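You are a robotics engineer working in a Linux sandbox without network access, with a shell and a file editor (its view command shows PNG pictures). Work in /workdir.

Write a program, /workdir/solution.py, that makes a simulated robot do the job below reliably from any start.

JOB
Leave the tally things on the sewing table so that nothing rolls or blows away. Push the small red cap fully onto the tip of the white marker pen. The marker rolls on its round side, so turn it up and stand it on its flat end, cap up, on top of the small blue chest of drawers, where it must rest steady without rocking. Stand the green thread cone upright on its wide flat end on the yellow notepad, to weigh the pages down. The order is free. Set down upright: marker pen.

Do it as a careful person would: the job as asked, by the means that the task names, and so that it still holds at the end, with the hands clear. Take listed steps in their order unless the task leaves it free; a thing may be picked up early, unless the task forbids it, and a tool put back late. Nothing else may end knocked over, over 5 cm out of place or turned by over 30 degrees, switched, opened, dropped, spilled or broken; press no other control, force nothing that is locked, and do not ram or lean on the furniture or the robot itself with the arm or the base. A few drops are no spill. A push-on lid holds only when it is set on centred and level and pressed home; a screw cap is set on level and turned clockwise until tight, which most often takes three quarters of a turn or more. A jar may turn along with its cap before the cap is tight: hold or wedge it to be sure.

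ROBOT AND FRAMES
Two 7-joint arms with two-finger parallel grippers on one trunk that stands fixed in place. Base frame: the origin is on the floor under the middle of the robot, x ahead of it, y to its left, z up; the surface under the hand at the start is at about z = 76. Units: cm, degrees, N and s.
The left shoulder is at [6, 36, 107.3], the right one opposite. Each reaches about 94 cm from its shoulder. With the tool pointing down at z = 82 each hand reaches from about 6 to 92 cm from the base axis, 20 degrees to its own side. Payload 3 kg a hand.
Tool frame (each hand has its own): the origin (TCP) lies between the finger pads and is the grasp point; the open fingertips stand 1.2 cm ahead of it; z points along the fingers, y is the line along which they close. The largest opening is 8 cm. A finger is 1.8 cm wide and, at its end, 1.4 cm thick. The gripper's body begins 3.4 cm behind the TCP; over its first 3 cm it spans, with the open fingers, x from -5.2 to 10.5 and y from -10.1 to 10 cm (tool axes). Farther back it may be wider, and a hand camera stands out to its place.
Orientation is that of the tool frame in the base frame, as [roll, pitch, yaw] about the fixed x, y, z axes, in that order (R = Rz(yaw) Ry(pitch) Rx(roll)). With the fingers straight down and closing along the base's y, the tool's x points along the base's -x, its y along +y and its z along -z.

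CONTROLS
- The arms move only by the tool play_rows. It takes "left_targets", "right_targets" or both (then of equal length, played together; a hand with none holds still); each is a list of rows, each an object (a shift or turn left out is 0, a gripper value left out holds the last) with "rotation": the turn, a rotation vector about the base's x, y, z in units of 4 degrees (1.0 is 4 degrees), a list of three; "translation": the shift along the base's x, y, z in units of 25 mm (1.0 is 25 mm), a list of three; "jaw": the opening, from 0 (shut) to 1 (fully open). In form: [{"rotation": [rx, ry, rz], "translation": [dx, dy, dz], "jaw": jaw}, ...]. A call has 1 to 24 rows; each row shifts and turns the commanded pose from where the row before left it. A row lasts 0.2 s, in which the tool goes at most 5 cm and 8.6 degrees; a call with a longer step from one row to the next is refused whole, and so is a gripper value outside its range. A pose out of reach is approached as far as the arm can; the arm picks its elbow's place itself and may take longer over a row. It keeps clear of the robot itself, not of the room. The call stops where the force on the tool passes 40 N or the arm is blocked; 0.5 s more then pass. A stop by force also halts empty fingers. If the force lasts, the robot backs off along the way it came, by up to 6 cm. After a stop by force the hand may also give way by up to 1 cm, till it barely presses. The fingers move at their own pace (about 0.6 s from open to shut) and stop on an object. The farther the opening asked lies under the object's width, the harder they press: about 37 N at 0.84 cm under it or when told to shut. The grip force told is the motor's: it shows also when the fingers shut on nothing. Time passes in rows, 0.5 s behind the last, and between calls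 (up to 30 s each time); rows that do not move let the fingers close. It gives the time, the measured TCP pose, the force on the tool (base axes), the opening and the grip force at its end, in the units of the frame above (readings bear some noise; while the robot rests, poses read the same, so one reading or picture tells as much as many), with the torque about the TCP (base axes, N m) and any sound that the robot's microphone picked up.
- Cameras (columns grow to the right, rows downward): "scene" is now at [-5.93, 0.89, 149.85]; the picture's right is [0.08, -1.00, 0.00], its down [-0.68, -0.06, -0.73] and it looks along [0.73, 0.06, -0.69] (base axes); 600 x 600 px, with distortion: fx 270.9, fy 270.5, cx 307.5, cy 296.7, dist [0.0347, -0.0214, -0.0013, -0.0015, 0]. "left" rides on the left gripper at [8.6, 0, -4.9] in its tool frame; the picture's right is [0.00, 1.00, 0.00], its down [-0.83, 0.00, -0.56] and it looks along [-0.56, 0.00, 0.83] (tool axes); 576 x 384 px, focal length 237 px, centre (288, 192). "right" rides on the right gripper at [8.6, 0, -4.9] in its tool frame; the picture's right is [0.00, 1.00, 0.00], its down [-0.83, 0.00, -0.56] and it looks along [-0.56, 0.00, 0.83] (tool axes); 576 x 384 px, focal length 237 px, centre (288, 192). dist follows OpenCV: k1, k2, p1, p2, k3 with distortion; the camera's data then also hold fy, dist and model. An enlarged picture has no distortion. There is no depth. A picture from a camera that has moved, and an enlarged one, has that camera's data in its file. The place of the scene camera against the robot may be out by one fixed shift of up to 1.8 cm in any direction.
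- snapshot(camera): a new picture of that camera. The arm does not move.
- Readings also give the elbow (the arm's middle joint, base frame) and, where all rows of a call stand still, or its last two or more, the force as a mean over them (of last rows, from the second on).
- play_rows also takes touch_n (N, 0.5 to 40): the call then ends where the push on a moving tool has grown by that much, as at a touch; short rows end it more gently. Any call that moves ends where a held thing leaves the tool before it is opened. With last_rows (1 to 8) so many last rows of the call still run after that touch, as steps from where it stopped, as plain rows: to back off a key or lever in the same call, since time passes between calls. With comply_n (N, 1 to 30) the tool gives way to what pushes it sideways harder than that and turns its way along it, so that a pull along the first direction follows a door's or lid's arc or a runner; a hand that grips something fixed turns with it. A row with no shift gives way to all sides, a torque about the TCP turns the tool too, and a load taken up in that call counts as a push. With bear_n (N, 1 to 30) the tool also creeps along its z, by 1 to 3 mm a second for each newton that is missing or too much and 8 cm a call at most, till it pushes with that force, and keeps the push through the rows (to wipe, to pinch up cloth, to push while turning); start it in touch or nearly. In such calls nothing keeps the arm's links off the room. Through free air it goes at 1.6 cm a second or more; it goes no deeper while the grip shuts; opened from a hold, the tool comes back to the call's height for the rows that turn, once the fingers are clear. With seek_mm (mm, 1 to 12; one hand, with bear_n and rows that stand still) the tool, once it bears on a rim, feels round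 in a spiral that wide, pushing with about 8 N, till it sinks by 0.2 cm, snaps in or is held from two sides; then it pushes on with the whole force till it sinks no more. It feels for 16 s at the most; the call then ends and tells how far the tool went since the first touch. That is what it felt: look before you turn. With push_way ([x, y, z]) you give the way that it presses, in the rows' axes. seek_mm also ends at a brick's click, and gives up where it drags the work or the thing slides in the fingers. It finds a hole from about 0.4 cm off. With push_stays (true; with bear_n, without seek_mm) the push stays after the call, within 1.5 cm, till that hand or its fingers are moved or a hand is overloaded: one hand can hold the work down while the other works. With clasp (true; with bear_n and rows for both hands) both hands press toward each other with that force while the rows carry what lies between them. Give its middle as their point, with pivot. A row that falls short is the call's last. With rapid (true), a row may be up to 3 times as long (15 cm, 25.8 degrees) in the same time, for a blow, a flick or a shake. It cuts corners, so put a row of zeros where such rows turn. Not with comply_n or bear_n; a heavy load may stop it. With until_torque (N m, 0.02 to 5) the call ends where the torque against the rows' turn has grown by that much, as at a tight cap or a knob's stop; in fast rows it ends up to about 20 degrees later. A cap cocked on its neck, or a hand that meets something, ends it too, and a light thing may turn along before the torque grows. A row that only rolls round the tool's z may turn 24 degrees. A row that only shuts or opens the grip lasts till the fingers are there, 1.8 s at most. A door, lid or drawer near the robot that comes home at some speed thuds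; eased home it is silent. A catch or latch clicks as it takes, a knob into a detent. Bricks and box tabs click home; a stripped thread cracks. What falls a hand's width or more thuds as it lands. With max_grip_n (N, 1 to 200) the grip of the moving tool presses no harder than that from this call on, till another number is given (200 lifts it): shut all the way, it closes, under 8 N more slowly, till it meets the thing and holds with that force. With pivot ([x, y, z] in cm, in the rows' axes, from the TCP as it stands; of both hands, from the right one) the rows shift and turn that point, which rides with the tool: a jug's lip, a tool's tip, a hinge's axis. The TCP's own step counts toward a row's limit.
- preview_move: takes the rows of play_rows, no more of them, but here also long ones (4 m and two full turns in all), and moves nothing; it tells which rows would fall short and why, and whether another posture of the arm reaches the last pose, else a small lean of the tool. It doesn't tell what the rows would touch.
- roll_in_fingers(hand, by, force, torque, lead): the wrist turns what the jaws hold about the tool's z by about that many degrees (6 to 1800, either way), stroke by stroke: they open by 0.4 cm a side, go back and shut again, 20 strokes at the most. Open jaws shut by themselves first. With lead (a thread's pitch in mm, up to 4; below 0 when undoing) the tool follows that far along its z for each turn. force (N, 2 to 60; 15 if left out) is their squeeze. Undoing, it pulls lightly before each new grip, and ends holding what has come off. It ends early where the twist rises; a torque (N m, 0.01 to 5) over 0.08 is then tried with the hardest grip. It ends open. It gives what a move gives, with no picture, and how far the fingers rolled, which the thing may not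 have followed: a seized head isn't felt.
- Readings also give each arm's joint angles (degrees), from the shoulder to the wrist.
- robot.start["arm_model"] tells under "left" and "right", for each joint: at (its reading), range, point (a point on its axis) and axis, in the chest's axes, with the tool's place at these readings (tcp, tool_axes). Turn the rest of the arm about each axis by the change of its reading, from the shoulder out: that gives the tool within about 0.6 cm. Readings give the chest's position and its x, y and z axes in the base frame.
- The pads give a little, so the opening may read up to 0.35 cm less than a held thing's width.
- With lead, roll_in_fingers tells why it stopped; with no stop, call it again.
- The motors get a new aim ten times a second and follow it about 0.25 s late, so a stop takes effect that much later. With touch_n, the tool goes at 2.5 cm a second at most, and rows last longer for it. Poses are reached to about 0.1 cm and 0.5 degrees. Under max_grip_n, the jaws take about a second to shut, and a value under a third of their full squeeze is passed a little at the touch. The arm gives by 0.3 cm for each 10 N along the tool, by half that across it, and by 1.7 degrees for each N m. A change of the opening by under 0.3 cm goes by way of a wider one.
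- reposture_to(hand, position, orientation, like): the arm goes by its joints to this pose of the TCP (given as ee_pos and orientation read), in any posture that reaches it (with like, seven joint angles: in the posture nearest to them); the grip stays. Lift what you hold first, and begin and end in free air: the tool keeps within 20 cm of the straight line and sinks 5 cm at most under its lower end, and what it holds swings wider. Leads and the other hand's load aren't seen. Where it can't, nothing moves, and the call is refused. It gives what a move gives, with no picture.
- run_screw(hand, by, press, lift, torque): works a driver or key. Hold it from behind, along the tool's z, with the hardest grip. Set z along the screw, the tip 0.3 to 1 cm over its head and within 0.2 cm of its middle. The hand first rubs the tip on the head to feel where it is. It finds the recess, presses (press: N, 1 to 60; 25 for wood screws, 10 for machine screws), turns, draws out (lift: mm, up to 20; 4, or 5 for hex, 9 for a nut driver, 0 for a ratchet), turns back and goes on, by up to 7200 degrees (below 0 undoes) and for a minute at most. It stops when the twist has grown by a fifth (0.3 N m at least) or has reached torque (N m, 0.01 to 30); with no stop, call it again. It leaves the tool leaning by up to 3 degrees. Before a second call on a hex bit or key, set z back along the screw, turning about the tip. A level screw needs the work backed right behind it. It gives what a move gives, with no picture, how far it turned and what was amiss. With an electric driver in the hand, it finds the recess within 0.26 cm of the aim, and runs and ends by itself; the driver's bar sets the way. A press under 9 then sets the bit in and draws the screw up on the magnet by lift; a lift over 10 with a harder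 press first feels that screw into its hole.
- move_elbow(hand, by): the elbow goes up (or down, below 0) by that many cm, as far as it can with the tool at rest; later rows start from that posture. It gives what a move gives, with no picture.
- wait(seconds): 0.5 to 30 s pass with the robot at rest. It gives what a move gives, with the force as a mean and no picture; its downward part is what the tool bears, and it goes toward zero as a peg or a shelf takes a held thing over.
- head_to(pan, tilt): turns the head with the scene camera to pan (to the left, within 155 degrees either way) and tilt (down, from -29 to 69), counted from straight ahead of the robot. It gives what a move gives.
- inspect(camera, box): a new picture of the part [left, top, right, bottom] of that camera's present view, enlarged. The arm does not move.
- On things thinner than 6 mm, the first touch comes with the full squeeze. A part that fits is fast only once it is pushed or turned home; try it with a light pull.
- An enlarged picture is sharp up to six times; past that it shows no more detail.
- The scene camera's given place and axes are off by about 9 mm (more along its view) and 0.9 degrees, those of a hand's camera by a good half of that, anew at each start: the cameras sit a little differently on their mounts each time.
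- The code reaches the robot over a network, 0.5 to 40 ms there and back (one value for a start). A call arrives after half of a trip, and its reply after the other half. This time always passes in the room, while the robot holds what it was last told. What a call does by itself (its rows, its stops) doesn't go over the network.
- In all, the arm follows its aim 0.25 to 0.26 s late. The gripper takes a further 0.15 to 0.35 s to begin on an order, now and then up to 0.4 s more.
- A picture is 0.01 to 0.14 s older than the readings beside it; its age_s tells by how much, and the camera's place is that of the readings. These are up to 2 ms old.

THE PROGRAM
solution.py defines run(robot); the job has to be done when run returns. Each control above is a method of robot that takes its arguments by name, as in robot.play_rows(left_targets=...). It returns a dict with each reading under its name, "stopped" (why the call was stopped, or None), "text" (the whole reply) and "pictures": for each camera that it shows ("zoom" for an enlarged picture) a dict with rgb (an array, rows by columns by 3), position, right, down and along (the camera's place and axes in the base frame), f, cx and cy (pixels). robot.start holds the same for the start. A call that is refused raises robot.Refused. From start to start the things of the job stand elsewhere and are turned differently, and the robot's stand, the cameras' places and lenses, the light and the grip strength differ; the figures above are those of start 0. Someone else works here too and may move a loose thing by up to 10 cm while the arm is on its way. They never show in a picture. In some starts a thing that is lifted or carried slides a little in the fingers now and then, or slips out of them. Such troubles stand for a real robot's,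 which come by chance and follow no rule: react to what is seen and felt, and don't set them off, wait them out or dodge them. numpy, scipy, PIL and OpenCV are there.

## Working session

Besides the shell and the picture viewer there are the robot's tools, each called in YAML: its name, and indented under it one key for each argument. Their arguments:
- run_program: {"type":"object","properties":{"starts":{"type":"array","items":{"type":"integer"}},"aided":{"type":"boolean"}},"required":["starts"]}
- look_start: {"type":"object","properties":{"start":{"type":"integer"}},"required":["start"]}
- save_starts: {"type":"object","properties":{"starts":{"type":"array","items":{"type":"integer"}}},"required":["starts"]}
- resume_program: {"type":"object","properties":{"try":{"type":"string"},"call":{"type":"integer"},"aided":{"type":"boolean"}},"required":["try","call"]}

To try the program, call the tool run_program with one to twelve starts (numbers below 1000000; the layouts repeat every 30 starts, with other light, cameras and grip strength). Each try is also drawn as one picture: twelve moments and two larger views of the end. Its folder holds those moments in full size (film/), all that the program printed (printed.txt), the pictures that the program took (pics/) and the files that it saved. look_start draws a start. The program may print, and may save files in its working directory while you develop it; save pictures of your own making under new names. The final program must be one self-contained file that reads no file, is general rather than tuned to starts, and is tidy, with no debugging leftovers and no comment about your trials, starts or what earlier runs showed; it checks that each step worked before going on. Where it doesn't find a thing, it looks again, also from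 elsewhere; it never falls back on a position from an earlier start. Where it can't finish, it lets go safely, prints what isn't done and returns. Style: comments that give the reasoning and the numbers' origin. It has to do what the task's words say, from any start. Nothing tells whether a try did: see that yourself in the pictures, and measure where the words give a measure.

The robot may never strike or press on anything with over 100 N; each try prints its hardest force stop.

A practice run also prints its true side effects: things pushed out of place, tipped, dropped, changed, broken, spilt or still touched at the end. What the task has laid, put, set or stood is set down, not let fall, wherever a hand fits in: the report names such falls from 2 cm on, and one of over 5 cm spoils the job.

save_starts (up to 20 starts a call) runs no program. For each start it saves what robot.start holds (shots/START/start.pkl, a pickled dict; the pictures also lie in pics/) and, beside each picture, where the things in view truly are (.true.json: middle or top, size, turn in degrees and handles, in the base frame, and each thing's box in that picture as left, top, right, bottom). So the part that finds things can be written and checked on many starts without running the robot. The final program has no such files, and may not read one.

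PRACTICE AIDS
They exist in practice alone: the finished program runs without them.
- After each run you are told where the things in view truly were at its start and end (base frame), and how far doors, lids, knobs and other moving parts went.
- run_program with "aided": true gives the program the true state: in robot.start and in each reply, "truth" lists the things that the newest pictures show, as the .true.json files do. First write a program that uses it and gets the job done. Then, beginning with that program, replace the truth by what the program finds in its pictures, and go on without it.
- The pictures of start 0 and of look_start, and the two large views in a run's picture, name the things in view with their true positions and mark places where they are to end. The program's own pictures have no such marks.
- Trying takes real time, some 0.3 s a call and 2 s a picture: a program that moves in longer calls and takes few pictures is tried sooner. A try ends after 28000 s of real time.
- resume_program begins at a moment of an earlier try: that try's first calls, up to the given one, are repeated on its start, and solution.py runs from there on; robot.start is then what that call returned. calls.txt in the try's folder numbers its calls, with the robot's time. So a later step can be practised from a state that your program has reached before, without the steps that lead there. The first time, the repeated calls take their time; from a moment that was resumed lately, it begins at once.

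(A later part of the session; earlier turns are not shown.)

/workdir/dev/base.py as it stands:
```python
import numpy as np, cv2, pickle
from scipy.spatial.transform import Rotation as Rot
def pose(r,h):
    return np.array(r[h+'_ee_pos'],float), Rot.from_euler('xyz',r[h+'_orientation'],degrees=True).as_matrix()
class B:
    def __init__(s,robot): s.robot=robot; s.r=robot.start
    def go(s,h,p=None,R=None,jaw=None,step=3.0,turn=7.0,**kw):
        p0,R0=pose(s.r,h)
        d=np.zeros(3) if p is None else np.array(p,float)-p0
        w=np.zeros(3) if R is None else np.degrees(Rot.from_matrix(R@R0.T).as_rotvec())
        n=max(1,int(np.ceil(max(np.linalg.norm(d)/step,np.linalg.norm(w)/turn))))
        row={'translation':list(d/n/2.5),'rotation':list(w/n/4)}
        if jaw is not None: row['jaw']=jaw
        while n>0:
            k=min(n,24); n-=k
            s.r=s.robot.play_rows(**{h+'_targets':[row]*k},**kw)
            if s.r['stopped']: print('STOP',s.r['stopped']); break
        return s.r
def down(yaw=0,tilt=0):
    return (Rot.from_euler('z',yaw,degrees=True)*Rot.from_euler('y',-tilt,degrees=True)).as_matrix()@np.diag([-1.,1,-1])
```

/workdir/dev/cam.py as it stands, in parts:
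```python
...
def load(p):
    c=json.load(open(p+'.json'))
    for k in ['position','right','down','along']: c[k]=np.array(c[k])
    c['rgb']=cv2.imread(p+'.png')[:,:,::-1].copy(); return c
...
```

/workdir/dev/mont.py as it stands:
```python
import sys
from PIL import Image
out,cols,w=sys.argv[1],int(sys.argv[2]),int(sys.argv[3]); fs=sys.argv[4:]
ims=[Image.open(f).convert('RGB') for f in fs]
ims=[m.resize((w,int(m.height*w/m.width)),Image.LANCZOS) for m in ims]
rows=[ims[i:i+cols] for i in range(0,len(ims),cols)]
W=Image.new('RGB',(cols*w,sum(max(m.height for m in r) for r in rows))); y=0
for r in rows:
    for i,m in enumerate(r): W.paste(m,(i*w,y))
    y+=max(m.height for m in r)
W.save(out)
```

```bash
cd /workdir; cat > dev/kin.py <<'E'
import numpy as np, pickle
from scipy.spatial.transform import Rotation as Rot
def rot(a,t):
    K=np.array([[0,-a[2],a[1]],[a[2],0,-a[0]],[-a[1],a[0],0]]);return np.eye(3)+np.sin(t)*K+(1-np.cos(t))*K@K
class Arm:
    def __init__(s,st,h):
        m=st['arm_model'][h]; s.at=np.radians(m['at']); s.lim=np.radians(m['range']); s.pt=np.array(m['point'])+st['chest position']; s.ax=np.array(m['axis']); s.ax/=np.linalg.norm(s.ax,axis=1)[:,None]
        s.tcp=np.array(m['tcp'])+st['chest position']; s.R=np.array(m['tool_axes']).T
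    def fk(s,q):
        R=np.eye(3);t=np.zeros(3);P=[];A=[]
        for i in range(7):
            P.append(R@s.pt[i]+t);A.append(R@s.ax[i])
            Ri=rot(s.ax[i],q[i]-s.at[i]); t=t+R@(s.pt[i]-Ri@s.pt[i]);R=R@Ri
        return R@s.tcp+t,R@s.R,np.array(P),np.array(A)
    def ik(s,q,p,Rt,n=30):
        q=q.copy()
        for _ in range(n):
            c,R,P,A=s.fk(q); e=np.r_[(p-c)/30,Rot.from_matrix(Rt@R.T).as_rotvec()]
            if np.linalg.norm(e)<1e-4: break
            J=np.vstack([np.cross(A,c-P).T/30,A.T]); dq=J.T@np.linalg.solve(J@J.T+1e-3*np.eye(6),e)
            q=np.clip(q+dq/max(1,abs(dq).max()/.3),*s.lim.T)
        return q,np.linalg.norm(e)
    def follow(s,q,p,Rt):
        c,R,_,_=s.fk(q); w=Rot.from_matrix(Rt@R.T).as_rotvec()
        for t in np.linspace(0,1,21)[1:]: q,e=s.ik(q,c+(p-c)*t,Rot.from_rotvec(w*t).as_matrix()@R)
        return q,e
E
cat > dev/t.py <<'E'
from kin import *; from base import down
np.set_printoptions(precision=1,suppress=True)
st=pickle.load(open('../shots/0/start.pkl','rb')); a=Arm(st,'left')
q,e=a.follow(a.at,np.array([55.79,22.06,92.13]),down(0)); print(np.degrees(q),e)
def side(h,t): return down(h,90-t)@np.diag([-1,-1,1.])
for tgt in [(79.3,28.1),(83,5),(70,8),(60,25)]:
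  for h in [-90,-70,-50,-30,-10]:
    q,e=a.follow(a.at,np.array([61.9,25.9,77.5]),down(34,12))
    q,e=a.follow(q,np.array([60,25.9,92]),down(34,12))
    q,e=a.follow(q,np.array([60,25.9,97]),side(h,12))
    q,e=a.follow(q,np.array([*tgt,94.5]),side(h,12)); P=a.fk(q)[2]
    print(tgt,h,np.degrees(q),round(e,3),P[3],P[5])
E
cd dev; python3 t.py
```

```text
[  6.9   7.8   8.7 133.4  -1.9  38.9  16.9] 7.675572253295387e-07
(79.3, 28.1) -90 [-12.5  55.4   4.5  68.9  71.4  89.3  55.1] 0.0 [ 36.1  42.  118.5] [ 72.1  47.3 103.7]
(79.3, 28.1) -70 [-10.   42.9   3.5  90.4  87.9  71.   48.1] 0.0 [ 33.2  40.2 124.8] [ 66.6  43.7 104.5]
(79.3, 28.1) -50 [ -6.7  35.6   4.5 102.2 109.3  54.8  39.3] 0.0 [ 30.9  38.3 128.2] [ 62.9  38.9 105.5]
(79.3, 28.1) -30 [ -4.6  32.2   7.5 106.3 137.1  41.2  24.2] 0.0 [ 29.7  36.8 129.7] [ 61.4  34.3 106.6]
(79.3, 28.1) -10 [  8.7  31.   -3.3 106.8 164.   36.1   6.8] 0.152 [ 29.1  32.9 130.2] [ 60.9  30.3 107.3]
(83, 5) -90 [ 4.9 65.8  9.6 52.2 75.3 72.7 64.8] 0.0 [ 37.9  31.9 112.9] [ 75.   24.5 102.5]
(83, 5) -70 [ 7.1 52.4  9.9 74.7 94.7 51.8 52.9] 0.0 [ 35.6  30.9 120.1] [ 69.9  20.6 104. ]
(83, 5) -50 [ 10.1  47.6  11.6  81.  120.9  34.2  37.2] 0.0 [ 34.   29.3 122.6] [ 66.8  16.  105.7]
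(83, 5) -30 [ 11.9  47.4  12.6  79.  161.3  23.2   6.2] 0.0 [ 33.7  28.3 122.8] [ 66.6  13.4 107.4]
(83, 5) -10 [ 72.8  98.9 -84.7  72.1 163.   10.9 112.2] 0.0 [ 23.    8.7 101.7] [61.   0.6 95.6]
(70, 8) -90 [-0.7 38.9 11.8 98.2 82.6 70.1 45.2] 0.0 [ 32.1  34.6 126.8] [ 63.8  27.  104.9]
(70, 8) -70 [  1.6  31.7  13.  109.6 105.2  55.2  36.2] 0.0 [ 29.3  33.5 130. ] [ 58.7  23.9 105.7]
(70, 8) -50 [  5.   27.8  14.3 114.5 134.1  43.7  21.8] 0.0 [ 27.5  32.1 131.5] [ 55.6  20.1 106.8]
(70, 8) -30 [ 10.2  26.2  12.7 115.7 164.   39.    1.5] 0.085 [ 26.5  30.4 132.1] [ 53.9  17.  107.4]
(70, 8) -10 [-50.4  99.   83.1 122.5 164.   63.5 -98.2] 0.384 [ 32.1  54.7 101.4] [51.2 20.4 99.1]
(60, 25) -90 [-13.2  24.9   4.6 120.1  74.6  83.8  35.1] 0.0 [ 26.3  40.1 132.5] [ 54.9  43.8 105.8]
(60, 25) -70 [-11.5  17.1   5.  132.6  94.7  71.7  30.9] 0.0 [ 22.9  38.7 135.1] [ 49.4  41.  106.2]
(60, 25) -50 [ -8.1  11.1   6.8 141.1 119.7  61.   23.8] 0.0 [ 20.1  37.  136.8] [ 45.3  36.9 106.7]
(60, 25) -30 [ -4.8   7.7  10.1 145.2 149.6  53.1  12.5] 0.0 [ 18.3  35.6 137.6] [ 43.1  32.6 107.2]
(60, 25) -10 [-11.5   6.9  22.8 147.1 164.   51.5  -3.7] 0.337 [ 17.7  35.1 137.8] [ 41.5  28.9 107.2]
```

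```bash
cd /workdir; cat dev/base.py > solution.py; cat >> solution.py <<'E'
def side(h,t): return down(h,90-t)@np.diag([-1,-1,1.])
def T(r,n):
    return [t for t in r['truth'] if t['name']==n][0]
def run(robot):
    b=B(robot); st=robot.start
    def say(tag):
        r=b.r; print(tag,r['time'],r['left_ee_pos'],r['left_orientation'],'F',r['left_force'],'o',r['left_opening'],r['left_grip_force'],r['stopped'],[l for l in r['text'].split('\n') if not l.startswith(('left_','right_','chest','head','time','left joints','right joints'))])
        print('     ',[(t['centre'],t['tilt']) for t in r.get('truth',[]) if t['name'].startswith('marker')])
    def go(p,R,**kw):
        b.go('left',p,R,**kw)
        if not b.r['stopped']: b.go('left',p,R)
    def jaw(j,**kw): b.r=robot.play_rows(left_targets=[{'jaw':j}]*3,**kw)
    m=T(st,'marker pen'); c=np.array(T(st,'marker cap')['centre']); ch=np.array(T(st,'small parts chest')['centre'])
    p=np.array(m['centre']); R=down(m['yaw']-90,12)
    g=p+[0,0,.6]
    go(g+[0,0,8],R,jaw=.5); go(g,R); say('at')
    jaw(0); say('grip')
    go(g+[0,0,14],R); say('lift'); robot.snapshot(camera='left')
    R2=side(-70,12); off=R.T@(p-g)
    go(np.array([62,26,98]),R2); say('turned'); robot.snapshot(camera='left')
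    spot=np.array([ch[0]-2,ch[1],88.2+6.1])
    go(spot-R2@off+[0,0,3],R2); go(spot-R2@off+[0,0,.6],R2); say('above');  robot.snapshot(camera='left'); robot.inspect(camera='scene',box=[200,190,310,300])
    b.go('left',spot-R2@off-[0,0,.6],R2,step=.1,touch_n=2); say('touch')
    jaw(.5); say('open'); robot.snapshot(camera='left')
    go(spot-R2[:,2]*6,R2); say('back'); robot.snapshot(camera='left')
    go(np.array([62,32,108]),R2)
    R3=down(0,20)
    go(np.array([56,20,100]),R3); 
    g=c+[0,0,1.2]
    go(g+[0,0,6],R3); go(g,R3); say('at cap'); robot.snapshot(camera='left')
    jaw(0); say('grip cap'); robot.snapshot(camera='left')
    go(g+[0,0,28],R3); b.r=robot.snapshot(camera='left'); say('cap up')
    off=np.array(T(b.r,'marker cap')['centre'])-b.r['left_ee_pos']; print(off)
    mm=np.array(T(b.r,'marker pen')['centre'])
    top=mm+[0,0,6.1+2.35]-off
    go(top+[0,0,3],R3); go(top+[0,0,.7],R3); b.r=robot.snapshot(camera='left'); say('over'); robot.inspect(camera='left',box=[200,150,380,330])
    for k in range(12):
        b.go('left',top+[0,0,.2-.5*k],R3,step=.1,touch_n=15); say('down')
        if b.r['stopped'] or b.r['left_force'][2]>15: break
    b.r=robot.snapshot(camera='left'); say('pressed'); robot.inspect(camera='left',box=[200,150,380,330])
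E
```

```text
(no output)
```

run_program:
  starts: [0]
  aided: true

```text
start 0: the program crashed; ended at 40 s after 37 calls; force stops 0; side effects: marker/cap is still touched; picture: runs/005_start0/film.png
truly, at the start (base frame, cm): marker pen middle [61.9, 25.9, 76.9], turned 124.0 degrees; small parts chest middle [79.3, 28.1, 82.1], turned -99.0 degrees; green thread cone middle [54.9, -26.2, 82.0], turned -90.0 degrees; tally pad middle [77.0, -28.2, 76.4], turned 179.0 degrees; red thread cone middle [73.5, -9.0, 89.0], turned 180.0 degrees; marker cap middle [58.0, 14.8, 78.3], turned 180.0 degrees; upper parts drawer middle [79.2, 27.3, 83.7], slid to 0.0 (shut 0.0, open 11.0); lower parts drawer middle [79.2, 27.3, 77.9], slid to 0.0 (shut 0.0, open 11.0); handwheel middle [88.3, 14.5, 96.2], turned to 0.0 degrees (shut 0.0, open 360.0); stitch length dial middle [96.5, 20.6, 92.8], turned to -15.0 degrees (shut -105.0, open 105.0)
truly, at the end (base frame, cm): marker pen middle [77.1, 28.2, 94.3], turned -105.0 degrees; small parts chest middle [79.3, 28.1, 82.1], turned -99.0 degrees; green thread cone middle [54.9, -26.2, 82.0], turned -90.0 degrees; tally pad middle [77.0, -28.2, 76.4], turned 179.0 degrees; marker cap middle [57.9, 14.7, 106.4], turned 180.0 degrees; red thread cone middle [73.5, -9.0, 89.0], turned 180.0 degrees; handwheel middle [88.3, 14.5, 96.2], turned to 0.0 degrees (shut 0.0, open 360.0); upper parts drawer middle [79.2, 27.3, 83.7], slid to 0.0 (shut 0.0, open 11.0); bobbin winder latch middle [93.3, 11.9, 102.0], turned to -35.0 degrees (shut -35.0, open 10.0); speed dial middle [93.9, 18.5, 103.7], turned to 0.0 degrees (shut -90.0, open 90.0); lower parts drawer middle [79.2, 27.3, 77.9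], slid to 0.0 (shut 0.0, open 11.0); bobbin winder spindle middle [96.5, 12.4, 101.4], turned to 0.0 degrees (shut 0.0, open 360.0); stitch length dial middle [96.5, 20.6, 92.8], turned to -15.0 degrees (shut -105.0, open 105.0); reverse lever middle [96.3, 21.0, 86.8], turned to -0.0 degrees (shut 0.0, open 25.0)
truly, parts that move: upper parts drawer slides from 0 (shut) to 110 (open) mm: 0 at the start, 0 to 0 on the way, 0 at the end; lower parts drawer slides from 0 (shut) to 110 (open) mm: 0 at the start, 0 to 0 on the way, 0 at the end; handwheel turns from 0 (shut) to 360 (open) degrees: 0 at the start, 0 to 0 on the way, 0 at the end; stitch length dial turns from -105 (shut) to 105 (open) degrees: -15 at the start, -15 to -15 on the way, -15 at the end; reverse lever turns from 0 (shut) to 25 (open) degrees: -0 at the start, -0 to -0 on the way, -0 at the end; bobbin winder latch turns from -35 (shut) to 10 (open) degrees: -35 at the start, -35 to -35 on the way, -35 at the end; bobbin winder spindle turns from 0 (shut) to 360 (open) degrees: 0 at the start, 0 to 0 on the way, 0 at the end; speed dial turns from -90 (shut) to 90 (open) degrees: 0 at the start, 0 to 0 on the way, 0 at the end
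3], 0)]
lift 8.8 [61.87, 25.83, 91.53] [-179.8, 12.5, -146.1] F [0.5, -0.3, 0.3] o 1.62 36.8 None []
      [([61.8, 25.8, 91.0], 90), ([58.0, 14.8, 78.3], 0)]
turned 13.5 [62.02, 25.93, 97.92] [179.8, -77.8, -69.8] F [0.4, -0.2, -0.3] o 1.62 37.2 None []
      [([62.2, 25.4, 98.0], 0), ([58.0, 14.8, 78.3], 0)]
above 17.4 [77.07, 28.68, 94.87] [-178.9, -78.0, -71.3] F [0.0, -0.5, -0.2] o 1.62 36.9 None []
      [([77.2, 28.2, 95.0], 0), ([58.0, 14.8, 78.3], 0)]
STOP stopped in row 9 (left hand): the force on the tool changed by as much as was asked; the commanded pose now lies on the row's line, as far along as the tool got
touch 19.9 [77.01, 28.69, 94.21] [-178.9, -78.0, -71.3] F [0.2, 0.5, 0.4] o 1.62 37.5 stopped in row 9 (left hand): the force on the tool changed by as much as was asked; the commanded pose now lies on the row's line, as far along as the tool got ["stopped in row 9 (left hand): the force on the tool changed by as much as was asked; the commanded pose now lies on the row's line, as far along as the tool got"]
      [([77.2, 28.2, 94.3], 0), ([58.0, 14.8, 78.3], 0)]
open 21.4 [76.91, 28.69, 94.22] [-178.9, -78.0, -71.3] F [0.4, 0.6, -0.4] o 4.04 0.0 None []
      [([77.1, 28.2, 94.3], 0), ([58.0, 14.8, 78.3], 0)]
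back 23.1 [75.28, 33.69, 95.56] [-179.1, -78.0, -71.1] F [0.4, 0.6, -0.1] o 4.04 0.2 None []
      [([77.1, 28.2, 94.3], 0), ([58.0, 14.8, 78.3], 0)]
at cap 35.3 [58.04, 14.82, 79.49] [-179.6, 19.8, -179.7] F [-0.1, -0.7, 0.9] o 4.04 0.0 None []
      [([77.1, 28.2, 94.3], 0), ([58.0, 14.8, 78.3], 0)]
grip cap 36.9 [58.06, 14.78, 79.49] [-179.6, 19.8, -179.7] F [0.3, 0.0, 0.2] o 2.11 36.9 None []
      [([77.1, 28.2, 94.3], 0), ([58.0, 14.8, 78.4], 1)]
Traceback (most recent call last):
  File "solution.py", line 52, in run
    go(g+[0,0,28],R3); b.r=robot.snapshot(camera='left'); say('cap up')
                                                          ~~~^^^^^^^^^^
  File "solution.py", line 27, in say
    r=b.r; print(tag,r['time'],r['left_ee_pos'],r['left_orientation'],'F',r['left_force'],'o',r['left_opening'],r['left_grip_force'],r['stopped'],[l for l in r['text'].split('\n') if not l.startswith(('left_','right_','chest','head','time','left joints','right joints'))])
                     ~^^^^^^^^
KeyError: 'time'
```

```bash
cd /workdir; cat dev/base.py > solution.py; cat >> solution.py <<'E'
def T(r,n):
    return [t for t in r['truth'] if t['name']==n][0]
def run(robot):
    b=B(robot); st=robot.start
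    def say(tag):
        r=b.r; print(tag,r['left_ee_pos'],'F',r['left_force'],r['left_wrist_torque'],r['left_opening'],[l[:60] for l in r['text'].split('\n') if not l.startswith(('left_','right_','chest','head','time','left joints','right joints'))],[(t['centre'],t['tilt']) for t in r.get('truth',[]) if t['name'].startswith('marker')])
    def go(p,R,**kw):
        b.go('left',p,R,**kw)
        if not b.r['stopped']: b.go('left',p,R)
    def jaw(j,**kw): b.r=robot.play_rows(left_targets=[{'jaw':j}]*3,**kw)
    R3=down(0,20)
    s=robot.snapshot(camera='left'); 
    off=np.array(T(s,'marker cap')['centre'])-b.r['left_ee_pos']; print(off)
    mm=np.array([77.1,28.2,94.3])
    top=mm+[0,0,6.1+2.35]-off
    go(top+[0,0,3],R3); go(top+[0,0,.7],R3); robot.snapshot(camera='left'); say('over'); robot.inspect(camera='left',box=[200,150,380,330])
    go(top+[0,0,-1.5],R3)
    for k in range(14):
        b.r=robot.play_rows(left_targets=[{'translation':[0,0,-.1/2.5]}]*2+[{}]*2); say('down')
        if b.r['stopped'] or b.r['left_force'][2]>28: break
    robot.snapshot(camera='left'); say('pressed'); robot.inspect(camera='left',box=[200,150,380,330])
    robot.inspect(camera='scene',box=[200,190,310,300])
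    b.r=robot.play_rows(left_targets=[{'translation':[0,0,.1]}]*8+[{}]*2); say('up')
    robot.snapshot(camera='left')
E
tail -4 runs/005_start0/calls.txt
```

```text
34 36.9 s snapshot
35 39.5 s play_rows
36 40.2 s play_rows
37 40.2 s snapshot
```

resume_program:
  try: "005_start0"
  call: 36
  aided: true

```text
start 0: the program ran to its end; ended at 55 s after 19 calls; force stops 0; side effects: marker/cap is still touched; picture: runs/006_start0/film.png
truly, at the start (base frame, cm): marker pen middle [61.9, 25.9, 76.9], turned 124.0 degrees; small parts chest middle [79.3, 28.1, 82.1], turned -99.0 degrees; green thread cone middle [54.9, -26.2, 82.0], turned -90.0 degrees; tally pad middle [77.0, -28.2, 76.4], turned 179.0 degrees; red thread cone middle [73.5, -9.0, 89.0], turned 180.0 degrees; marker cap middle [58.0, 14.8, 78.3], turned 180.0 degrees; upper parts drawer middle [79.2, 27.3, 83.7], slid to 0.0 (shut 0.0, open 11.0); lower parts drawer middle [79.2, 27.3, 77.9], slid to 0.0 (shut 0.0, open 11.0); handwheel middle [88.3, 14.5, 96.2], turned to 0.0 degrees (shut 0.0, open 360.0); stitch length dial middle [96.5, 20.6, 92.8], turned to -15.0 degrees (shut -105.0, open 105.0)
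truly, at the end (base frame, cm): marker pen middle [77.1, 28.3, 94.3], turned -105.0 degrees; small parts chest middle [79.3, 28.1, 82.1], turned -99.0 degrees; green thread cone middle [54.9, -26.2, 82.0], turned -90.0 degrees; tally pad middle [77.0, -28.2, 76.4], turned 179.0 degrees; marker cap middle [77.0, 28.3, 101.9], turned -180.0 degrees; handwheel middle [88.3, 14.5, 96.2], turned to 0.0 degrees (shut 0.0, open 360.0); upper parts drawer middle [79.2, 27.3, 83.7], slid to 0.0 (shut 0.0, open 11.0); speed dial middle [93.9, 18.5, 103.7], turned to 0.0 degrees (shut -90.0, open 90.0); bobbin winder latch middle [93.3, 11.9, 102.0], turned to -35.0 degrees (shut -35.0, open 10.0); stitch length dial middle [96.5, 20.6, 92.8], turned to -15.0 degrees (shut -105.0, open 105.0); red thread cone middle [73.5, -9.0, 89.0], turned 180.0 degrees; bobbin winder spindle middle [96.5, 12.4, 101.4], turned to 0.0 degrees (shut 0.0, open 360.0); lower parts drawer middle [79.2, 27.3, 77.9], slid to 0.0 (shut 0.0, open 11.0); reverse lever middle [96.3, 21.0, 86.8], turned to -0.0 degrees (shut 0.0, open 25.0); needle lamp switch middle [108.2, 15.0, 101.5], turned to -40.0 degrees (shut -40.0, open 40.0); binding strip middle [107.7, 16.0, 76.3]
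truly, parts that move: upper parts drawer slides from 0 (shut) to 110 (open) mm: 0 at the start, 0 to 0 on the way, 0 at the end; lower parts drawer slides from 0 (shut) to 110 (open) mm: 0 at the start, 0 to 0 on the way, 0 at the end; handwheel turns from 0 (shut) to 360 (open) degrees: 0 at the start, 0 to 0 on the way, 0 at the end; stitch length dial turns from -105 (shut) to 105 (open) degrees: -15 at the start, -15 to -15 on the way, -15 at the end; reverse lever turns from 0 (shut) to 25 (open) degrees: -0 at the start, -0 to -0 on the way, -0 at the end; speed dial turns from -90 (shut) to 90 (open) degrees: 0 at the start, 0 to 0 on the way, 0 at the end; bobbin winder latch turns from -35 (shut) to 10 (open) degrees: -35 at the start, -35 to -35 on the way, -35 at the end; counter reset button slides from 0 (shut) to 3 (open) mm: -0 at the start, -0 to -0 on the way, -0 at the end
[-0.02 -0.01 -1.17]
over [77.23, 28.25, 104.56] F [-0.1, 0.3, 0.0] [0.01, -0.03, -0.02] 2.09 [] [([77.1, 28.2, 94.3], 0), ([77.2, 28.2, 103.4], 0)]
down [77.18, 28.23, 102.92] F [-0.8, -0.1, 18.8] [-0.09, 0.04, -0.01] 2.09 [] [([77.1, 28.2, 94.3], 0), ([77.1, 28.2, 101.8], 1)]
down [77.18, 28.15, 102.93] F [0.2, -0.9, 22.5] [-0.09, 0.1, -0.02] 2.09 [] [([77.1, 28.2, 94.3], 1), ([77.1, 28.1, 101.8], 1)]
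down [77.21, 28.19, 102.91] F [-0.6, 0.0, 24.2] [-0.1, 0.07, 0.01] 2.09 [] [([77.2, 28.2, 94.3], 1), ([77.2, 28.2, 101.8], 1)]
down [77.25, 28.21, 102.91] F [-0.1, 0.1, 26.2] [-0.08, 0.09, 0.01] 2.09 [] [([77.2, 28.2, 94.3], 1), ([77.2, 28.2, 101.8], 1)]
down [77.26, 28.14, 102.89] F [-0.3, -0.3, 29.9] [-0.08, 0.06, 0.0] 2.09 [] [([77.2, 28.2, 94.3], 1), ([77.2, 28.1, 101.7], 1)]
pressed [77.26, 28.14, 102.89] F [-0.3, -0.3, 29.9] [-0.08, 0.06, 0.0] 2.09 [] [([77.2, 28.2, 94.3], 1), ([77.2, 28.1, 101.7], 1)]
up [77.07, 28.28, 102.99] F [-0.4, -0.3, 0.5] [0.01, -0.01, 0.04] 2.09 [] [([77.1, 28.3, 94.3], 1), ([77.0, 28.3, 101.9], 0)]
```

```bash
cd /workdir; ls runs/006_start0/pics runs/005_start0/pics | grep png | tr '\n' ' '; python3 dev/mont.py pics/m.png 3 576 $(ls runs/006_start0/pics/*zoom.png) $(ls runs/005_start0/pics/0[0-9]*left.png | tail -n +2 | sed -n '1p;3p;4p;5p;6p;7p')
```

```text
000_left.png 000_right.png 000_scene.png 009_left.png 013_left.png 018_left.png 019_zoom.png 023_left.png 026_left.png 038_left.png 040_left.png 043_left.png 044_left.png 050_left.png 051_zoom.png 061_left.png 062_zoom.png 063_zoom.png 065_left.png 
```

View /workdir/pics/m.png

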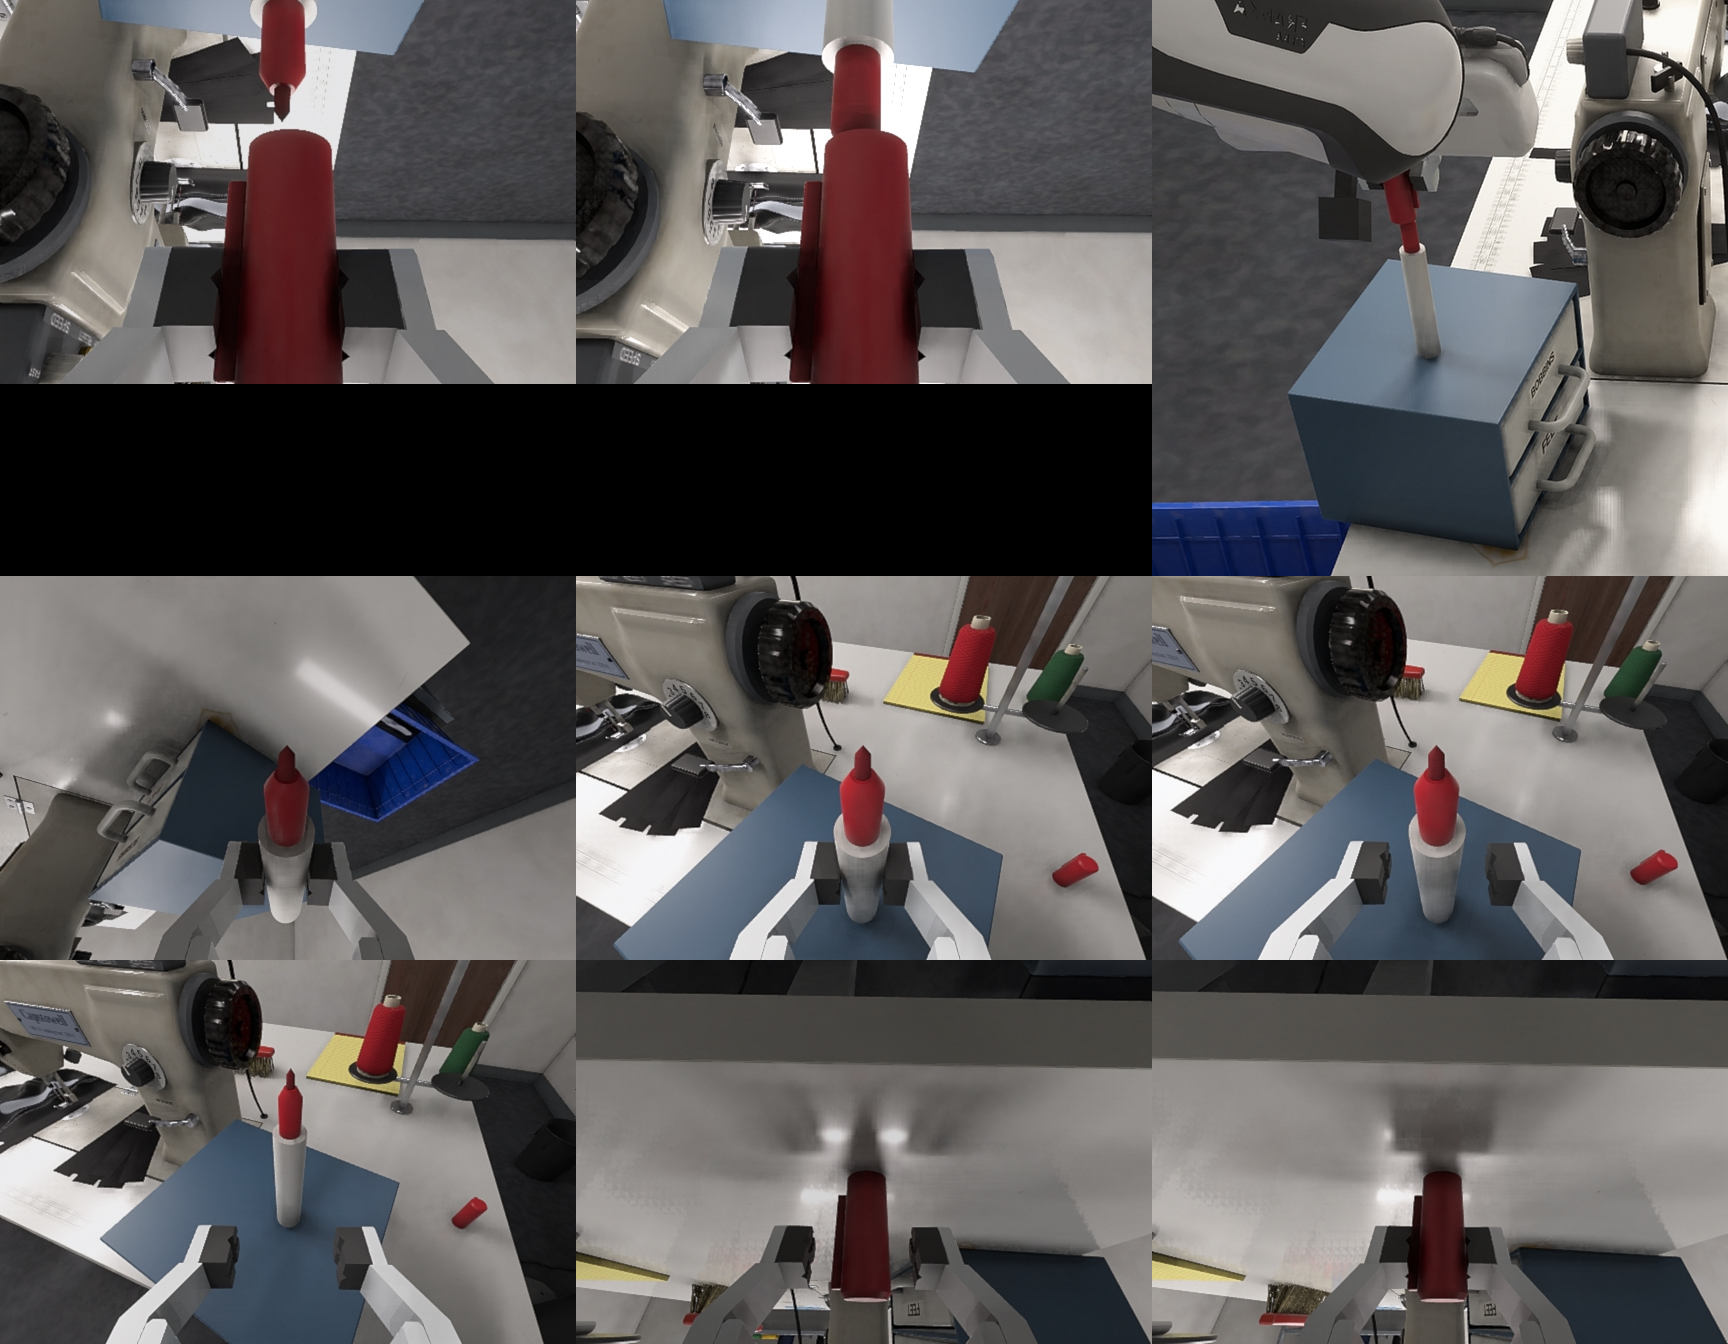

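```bash
cd /workdir; cat runs/006_start0/calls.txt | sed -n '36,48p'; cat dev/base.py > solution.py; cat >> solution.py <<'E'
def run(robot):
    b=B(robot); st=robot.start
    def say(tag):
        r=b.r; print(tag,r['left_ee_pos'],'F',r['left_force'],[l[:50] for l in r['text'].split('\n') if not l.startswith(('left_','right_','chest','head','time','left joints','right joints','stopped'))],[(t['centre'],t['tilt']) for t in r.get('truth',[]) if t['name'].startswith('marker')])
    R3=down(0,20)
    def go(p):
        for k in range(4):
            b.go('left',p,R3)
            if np.linalg.norm(np.array(p)-b.r['left_ee_pos'])<.03: break
    for i,(dx,dy) in enumerate([(0,0),(0,-.08),(0,-.16),(0,-.24),(0,-.32),(.1,-.16),(-.1,-.16),(-.2,-.16),(.2,-.16)]):
        p=np.array([77.2+dx,28.25+dy,104.2]); go(p); say(f'over {dx} {dy}')
        robot.inspect(camera='left',box=[216,125,360,221]); 
        b.r=robot.play_rows(left_targets=[{'translation':[0,0,-.1/2.5]}]*20,touch_n=2); say('   down')
        d=104.2-b.r['left_ee_pos'][2]
        b.r=robot.play_rows(left_targets=[{'translation':[0,0,d/8/2.5]}]*8)
E
```

```text
36 40.0 s play_rows
37 40.0 s snapshot
38 42.2 s play_rows
39 42.9 s play_rows
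40 43.6 s play_rows
41 44.3 s play_rows
42 44.4 s snapshot
43 44.4 s inspect
44 45.1 s play_rows
45 45.9 s play_rows
46 47.2 s play_rows
47 48.5 s play_rows
48 49.8 s play_rows
```

resume_program:
  try: "006_start0"
  call: 41
  aided: true

```text
start 0: the program ran to its end; ended at 121 s after 61 calls; force stops 0; side effects: marker/cap is still touched; picture: runs/007_start0/film.png
truly, at the start (base frame, cm): marker pen middle [61.9, 25.9, 76.9], turned 124.0 degrees; small parts chest middle [79.3, 28.1, 82.1], turned -99.0 degrees; green thread cone middle [54.9, -26.2, 82.0], turned -90.0 degrees; tally pad middle [77.0, -28.2, 76.4], turned 179.0 degrees; red thread cone middle [73.5, -9.0, 89.0], turned 180.0 degrees; marker cap middle [58.0, 14.8, 78.3], turned 180.0 degrees; upper parts drawer middle [79.2, 27.3, 83.7], slid to 0.0 (shut 0.0, open 11.0); lower parts drawer middle [79.2, 27.3, 77.9], slid to 0.0 (shut 0.0, open 11.0); handwheel middle [88.3, 14.5, 96.2], turned to 0.0 degrees (shut 0.0, open 360.0); stitch length dial middle [96.5, 20.6, 92.8], turned to -15.0 degrees (shut -105.0, open 105.0)
truly, at the end (base frame, cm): marker pen middle [77.1, 28.2, 94.3], turned -105.0 degrees; small parts chest middle [79.3, 28.1, 82.1], turned -99.0 degrees; green thread cone middle [54.9, -26.2, 82.0], turned -90.0 degrees; tally pad middle [77.0, -28.2, 76.4], turned 179.0 degrees; marker cap middle [77.4, 28.1, 103.1], turned 180.0 degrees; handwheel middle [88.3, 14.5, 96.2], turned to 0.0 degrees (shut 0.0, open 360.0); upper parts drawer middle [79.2, 27.3, 83.7], slid to 0.0 (shut 0.0, open 11.0); stitch length dial middle [96.5, 20.6, 92.8], turned to -15.0 degrees (shut -105.0, open 105.0); red thread cone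 middle [73.5, -9.0, 89.0], turned 180.0 degrees; lower parts drawer middle [79.2, 27.3, 77.9], slid to 0.0 (shut 0.0, open 11.0); reverse lever middle [96.3, 21.0, 86.8], turned to -0.0 degrees (shut 0.0, open 25.0); binding strip middle [107.7, 16.0, 76.3]; binding strip middle [108.7, 17.4, 76.3]; binding strip middle [110.2, 16.4, 76.3]; binding strip middle [110.5, 16.0, 76.6]
truly, parts that move: upper parts drawer slides from 0 (shut) to 110 (open) mm: 0 at the start, 0 to 0 on the way, 0 at the end; lower parts drawer slides from 0 (shut) to 110 (open) mm: 0 at the start, 0 to 0 on the way, 0 at the end; handwheel turns from 0 (shut) to 360 (open) degrees: 0 at the start, 0 to 0 on the way, 0 at the end; stitch length dial turns from -105 (shut) to 105 (open) degrees: -15 at the start, -15 to -15 on the way, -15 at the end; reverse lever turns from 0 (shut) to 25 (open) degrees: -0 at the start, -0 to -0 on the way, -0 at the end
over 0 0 [77.14, 28.24, 104.17] F [-0.4, -0.1, 1.0] [] [([77.1, 28.2, 94.3], 0), ([77.1, 28.2, 103.0], 1)]
   down [77.2, 28.22, 102.98] F [-1.2, -0.2, 2.1] [] [([77.1, 28.2, 94.3], 0), ([77.1, 28.2, 101.8], 1)]
over 0 -0.08 [77.24, 28.18, 104.21] F [-0.8, 0.9, -0.8] [] [([77.1, 28.2, 94.3], 0), ([77.2, 28.2, 103.1], 1)]
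   down [77.28, 28.18, 103.0] F [-0.7, -0.3, 0.8] [] [([77.1, 28.2, 94.3], 0), ([77.2, 28.2, 101.8], 1)]
over 0 -0.16 [77.28, 28.1, 104.24] F [1.1, 0.4, 0.0] [] [([77.1, 28.2, 94.3], 0), ([77.2, 28.1, 103.1], 0)]
   down [77.3, 28.11, 102.99] F [0.1, -0.3, 1.4] [] [([77.1, 28.3, 94.3], 0), ([77.2, 28.1, 101.8], 0)]
over 0 -0.24 [77.29, 27.92, 104.22] F [0.3, -0.2, 0.3] [] [([77.1, 28.2, 94.3], 0), ([77.2, 27.9, 103.1], 1)]
   down [77.25, 27.97, 103.0] F [-0.3, 0.5, 0.8] [] [([77.1, 28.2, 94.3], 0), ([77.2, 28.0, 101.8], 1)]
over 0 -0.32 [77.17, 27.94, 104.19] F [0.3, 0.4, -0.1] [] [([77.1, 28.2, 94.3], 0), ([77.1, 27.9, 103.0], 0)]
   down [77.25, 28.02, 102.99] F [0.1, 0.0, -0.1] [] [([77.2, 28.2, 94.3], 0), ([77.2, 28.0, 101.8], 0)]
over 0.1 -0.16 [77.32, 28.17, 104.25] F [0.1, 0.3, -0.7] [] [([77.1, 28.2, 94.3], 0), ([77.3, 28.2, 103.1], 1)]
   down [77.36, 28.13, 102.99] F [-0.7, -0.8, 0.4] [] [([77.1, 28.2, 94.3], 0), ([77.3, 28.1, 101.8], 1)]
over -0.1 -0.16 [77.12, 28.06, 104.25] F [0.0, 0.1, 0.1] [] [([77.1, 28.2, 94.3], 0), ([77.1, 28.1, 103.1], 1)]
   down [77.13, 28.0, 102.99] F [-0.2, 0.0, 0.4] [] [([77.1, 28.2, 94.3], 0), ([77.1, 28.0, 101.8], 0)]
over -0.2 -0.16 [76.88, 28.02, 104.22] F [-0.2, -0.4, -0.3] [] [([77.1, 28.2, 94.3], 0), ([76.8, 28.0, 103.1], 0)]
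   down [77.0, 28.08, 102.99] F [0.1, 0.1, 1.6] [] [([77.2, 28.2, 94.3], 0), ([77.0, 28.1, 101.8], 0)]
over 0.2 -0.16 [77.39, 28.09, 104.21] F [-0.1, 0.7, -0.5] [] [([77.1, 28.2, 94.3], 0), ([77.3, 28.1, 103.1], 1)]
   down [77.39, 28.12, 102.99] F [1.2, 0.6, 0.3] [] [([77.1, 28.3, 94.3], 0), ([77.3, 28.1, 101.8], 1)]
```

```bash
cd /workdir; python3 dev/mont.py pics/m.png 3 576 $(ls runs/007_start0/pics/*zoom.png)
```

```text
(no output)
```

View /workdir/pics/m.png

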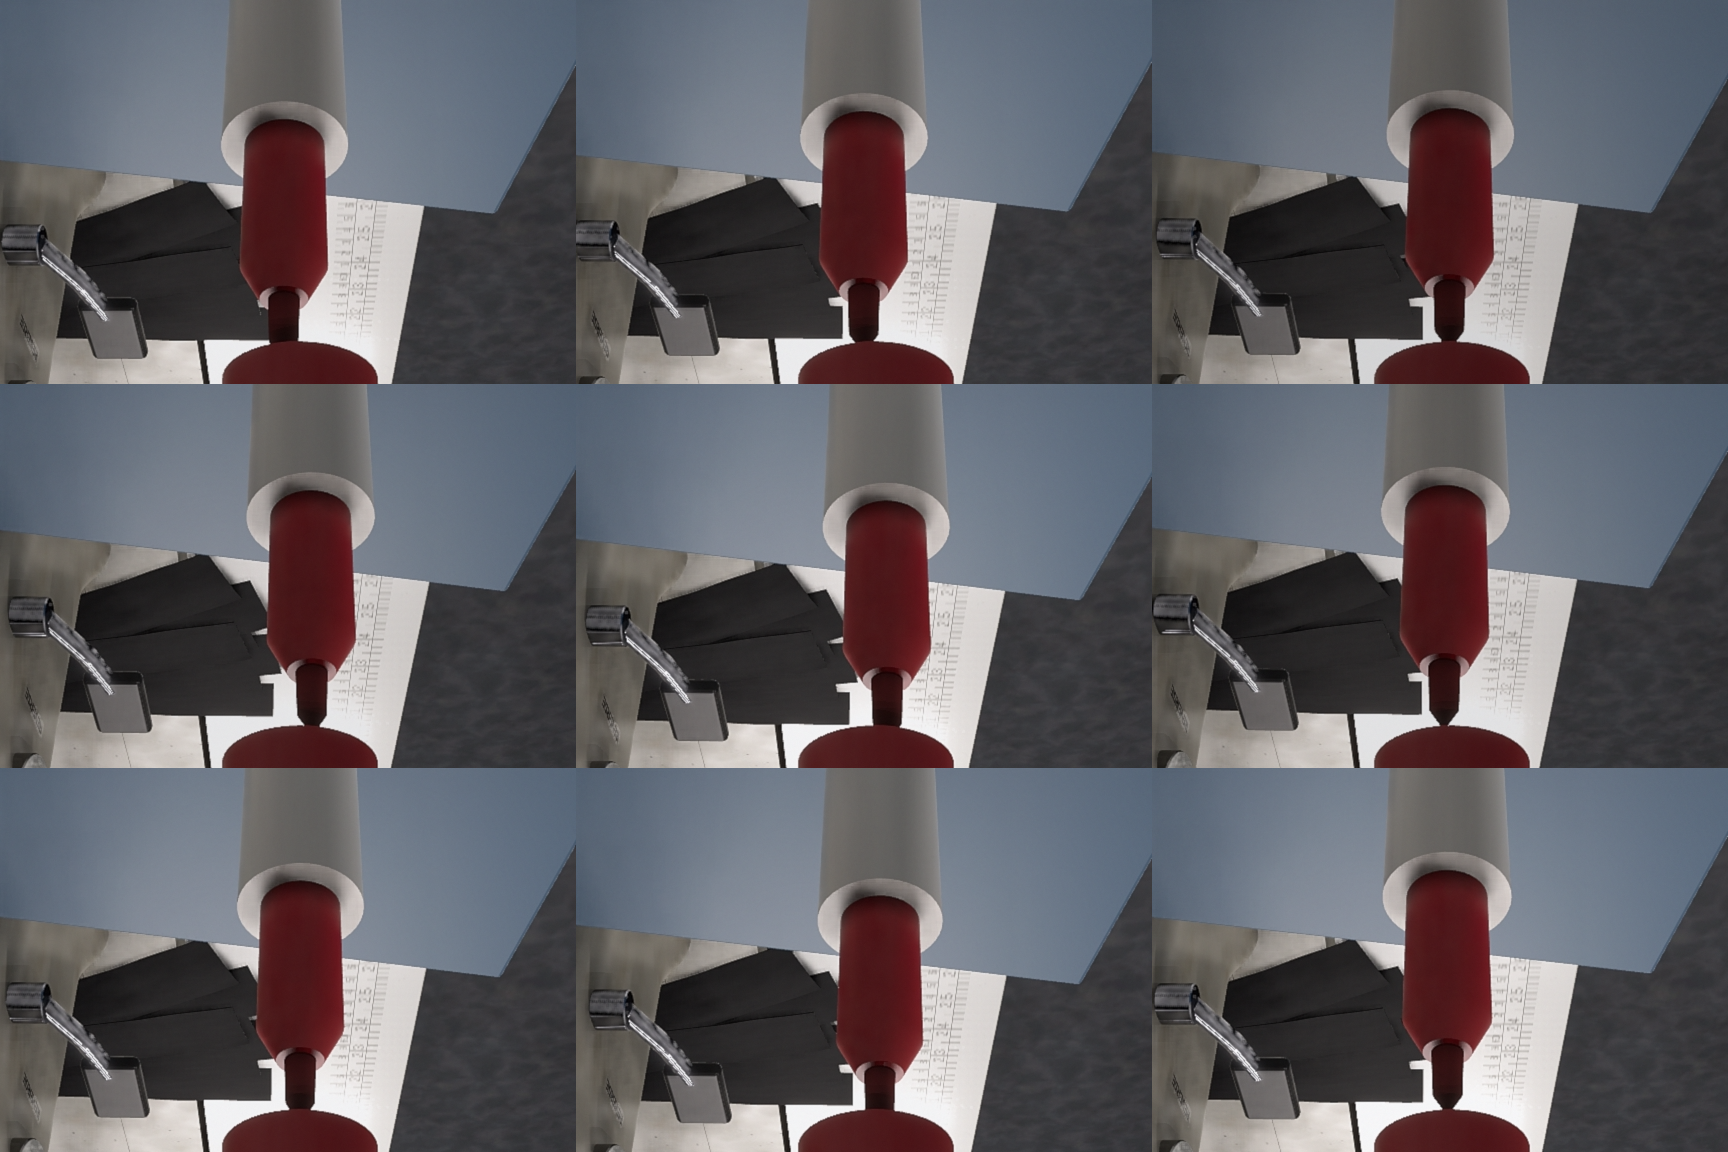

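```bash
cd /workdir; cat dev/base.py > solution.py; cat >> solution.py <<'E'
def run(robot):
    b=B(robot); st=robot.start
    def say(tag):
        r=b.r; print(tag,r['left_ee_pos'],'F',r['left_force'],r['left_wrist_torque'],[l[:250] for l in r['text'].split('\n') if not l.startswith(('left_','right_','chest','head','time','left joints','right joints'))],[(t['centre'],t['tilt']) for t in r.get('truth',[]) if t['name'].startswith('marker')])
    R3=down(0,20)
    def go(p):
        for k in range(8):
            b.go('left',p,R3); print('  ',b.r['left_ee_pos'],b.r['left_orientation'])
            if np.linalg.norm(np.array(p)-b.r['left_ee_pos'])<.04: break
    go([77.17,28.06,104.2]); go([77.17,28.06,103.2])
    robot.inspect(camera='left',box=[216,125,360,221]); 
    for k in range(12):
        b.r=robot.play_rows(left_targets=[{'translation':[0,0,-.1/2.5]}]*1+[{}]*2); say('down')
        if b.r['stopped'] or b.r['left_force'][2]>28: break
    robot.inspect(camera='left',box=[216,125,360,221]); 
    if b.r['left_ee_pos'][2]>102.6:
        b.r=robot.play_rows(left_targets=[{}]*24,bear_n=25,seek_mm=3,push_way=[0,0,-1]); say('seek')
    robot.inspect(camera='left',box=[216,125,360,221]); 
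E
```

```text
(no output)
```

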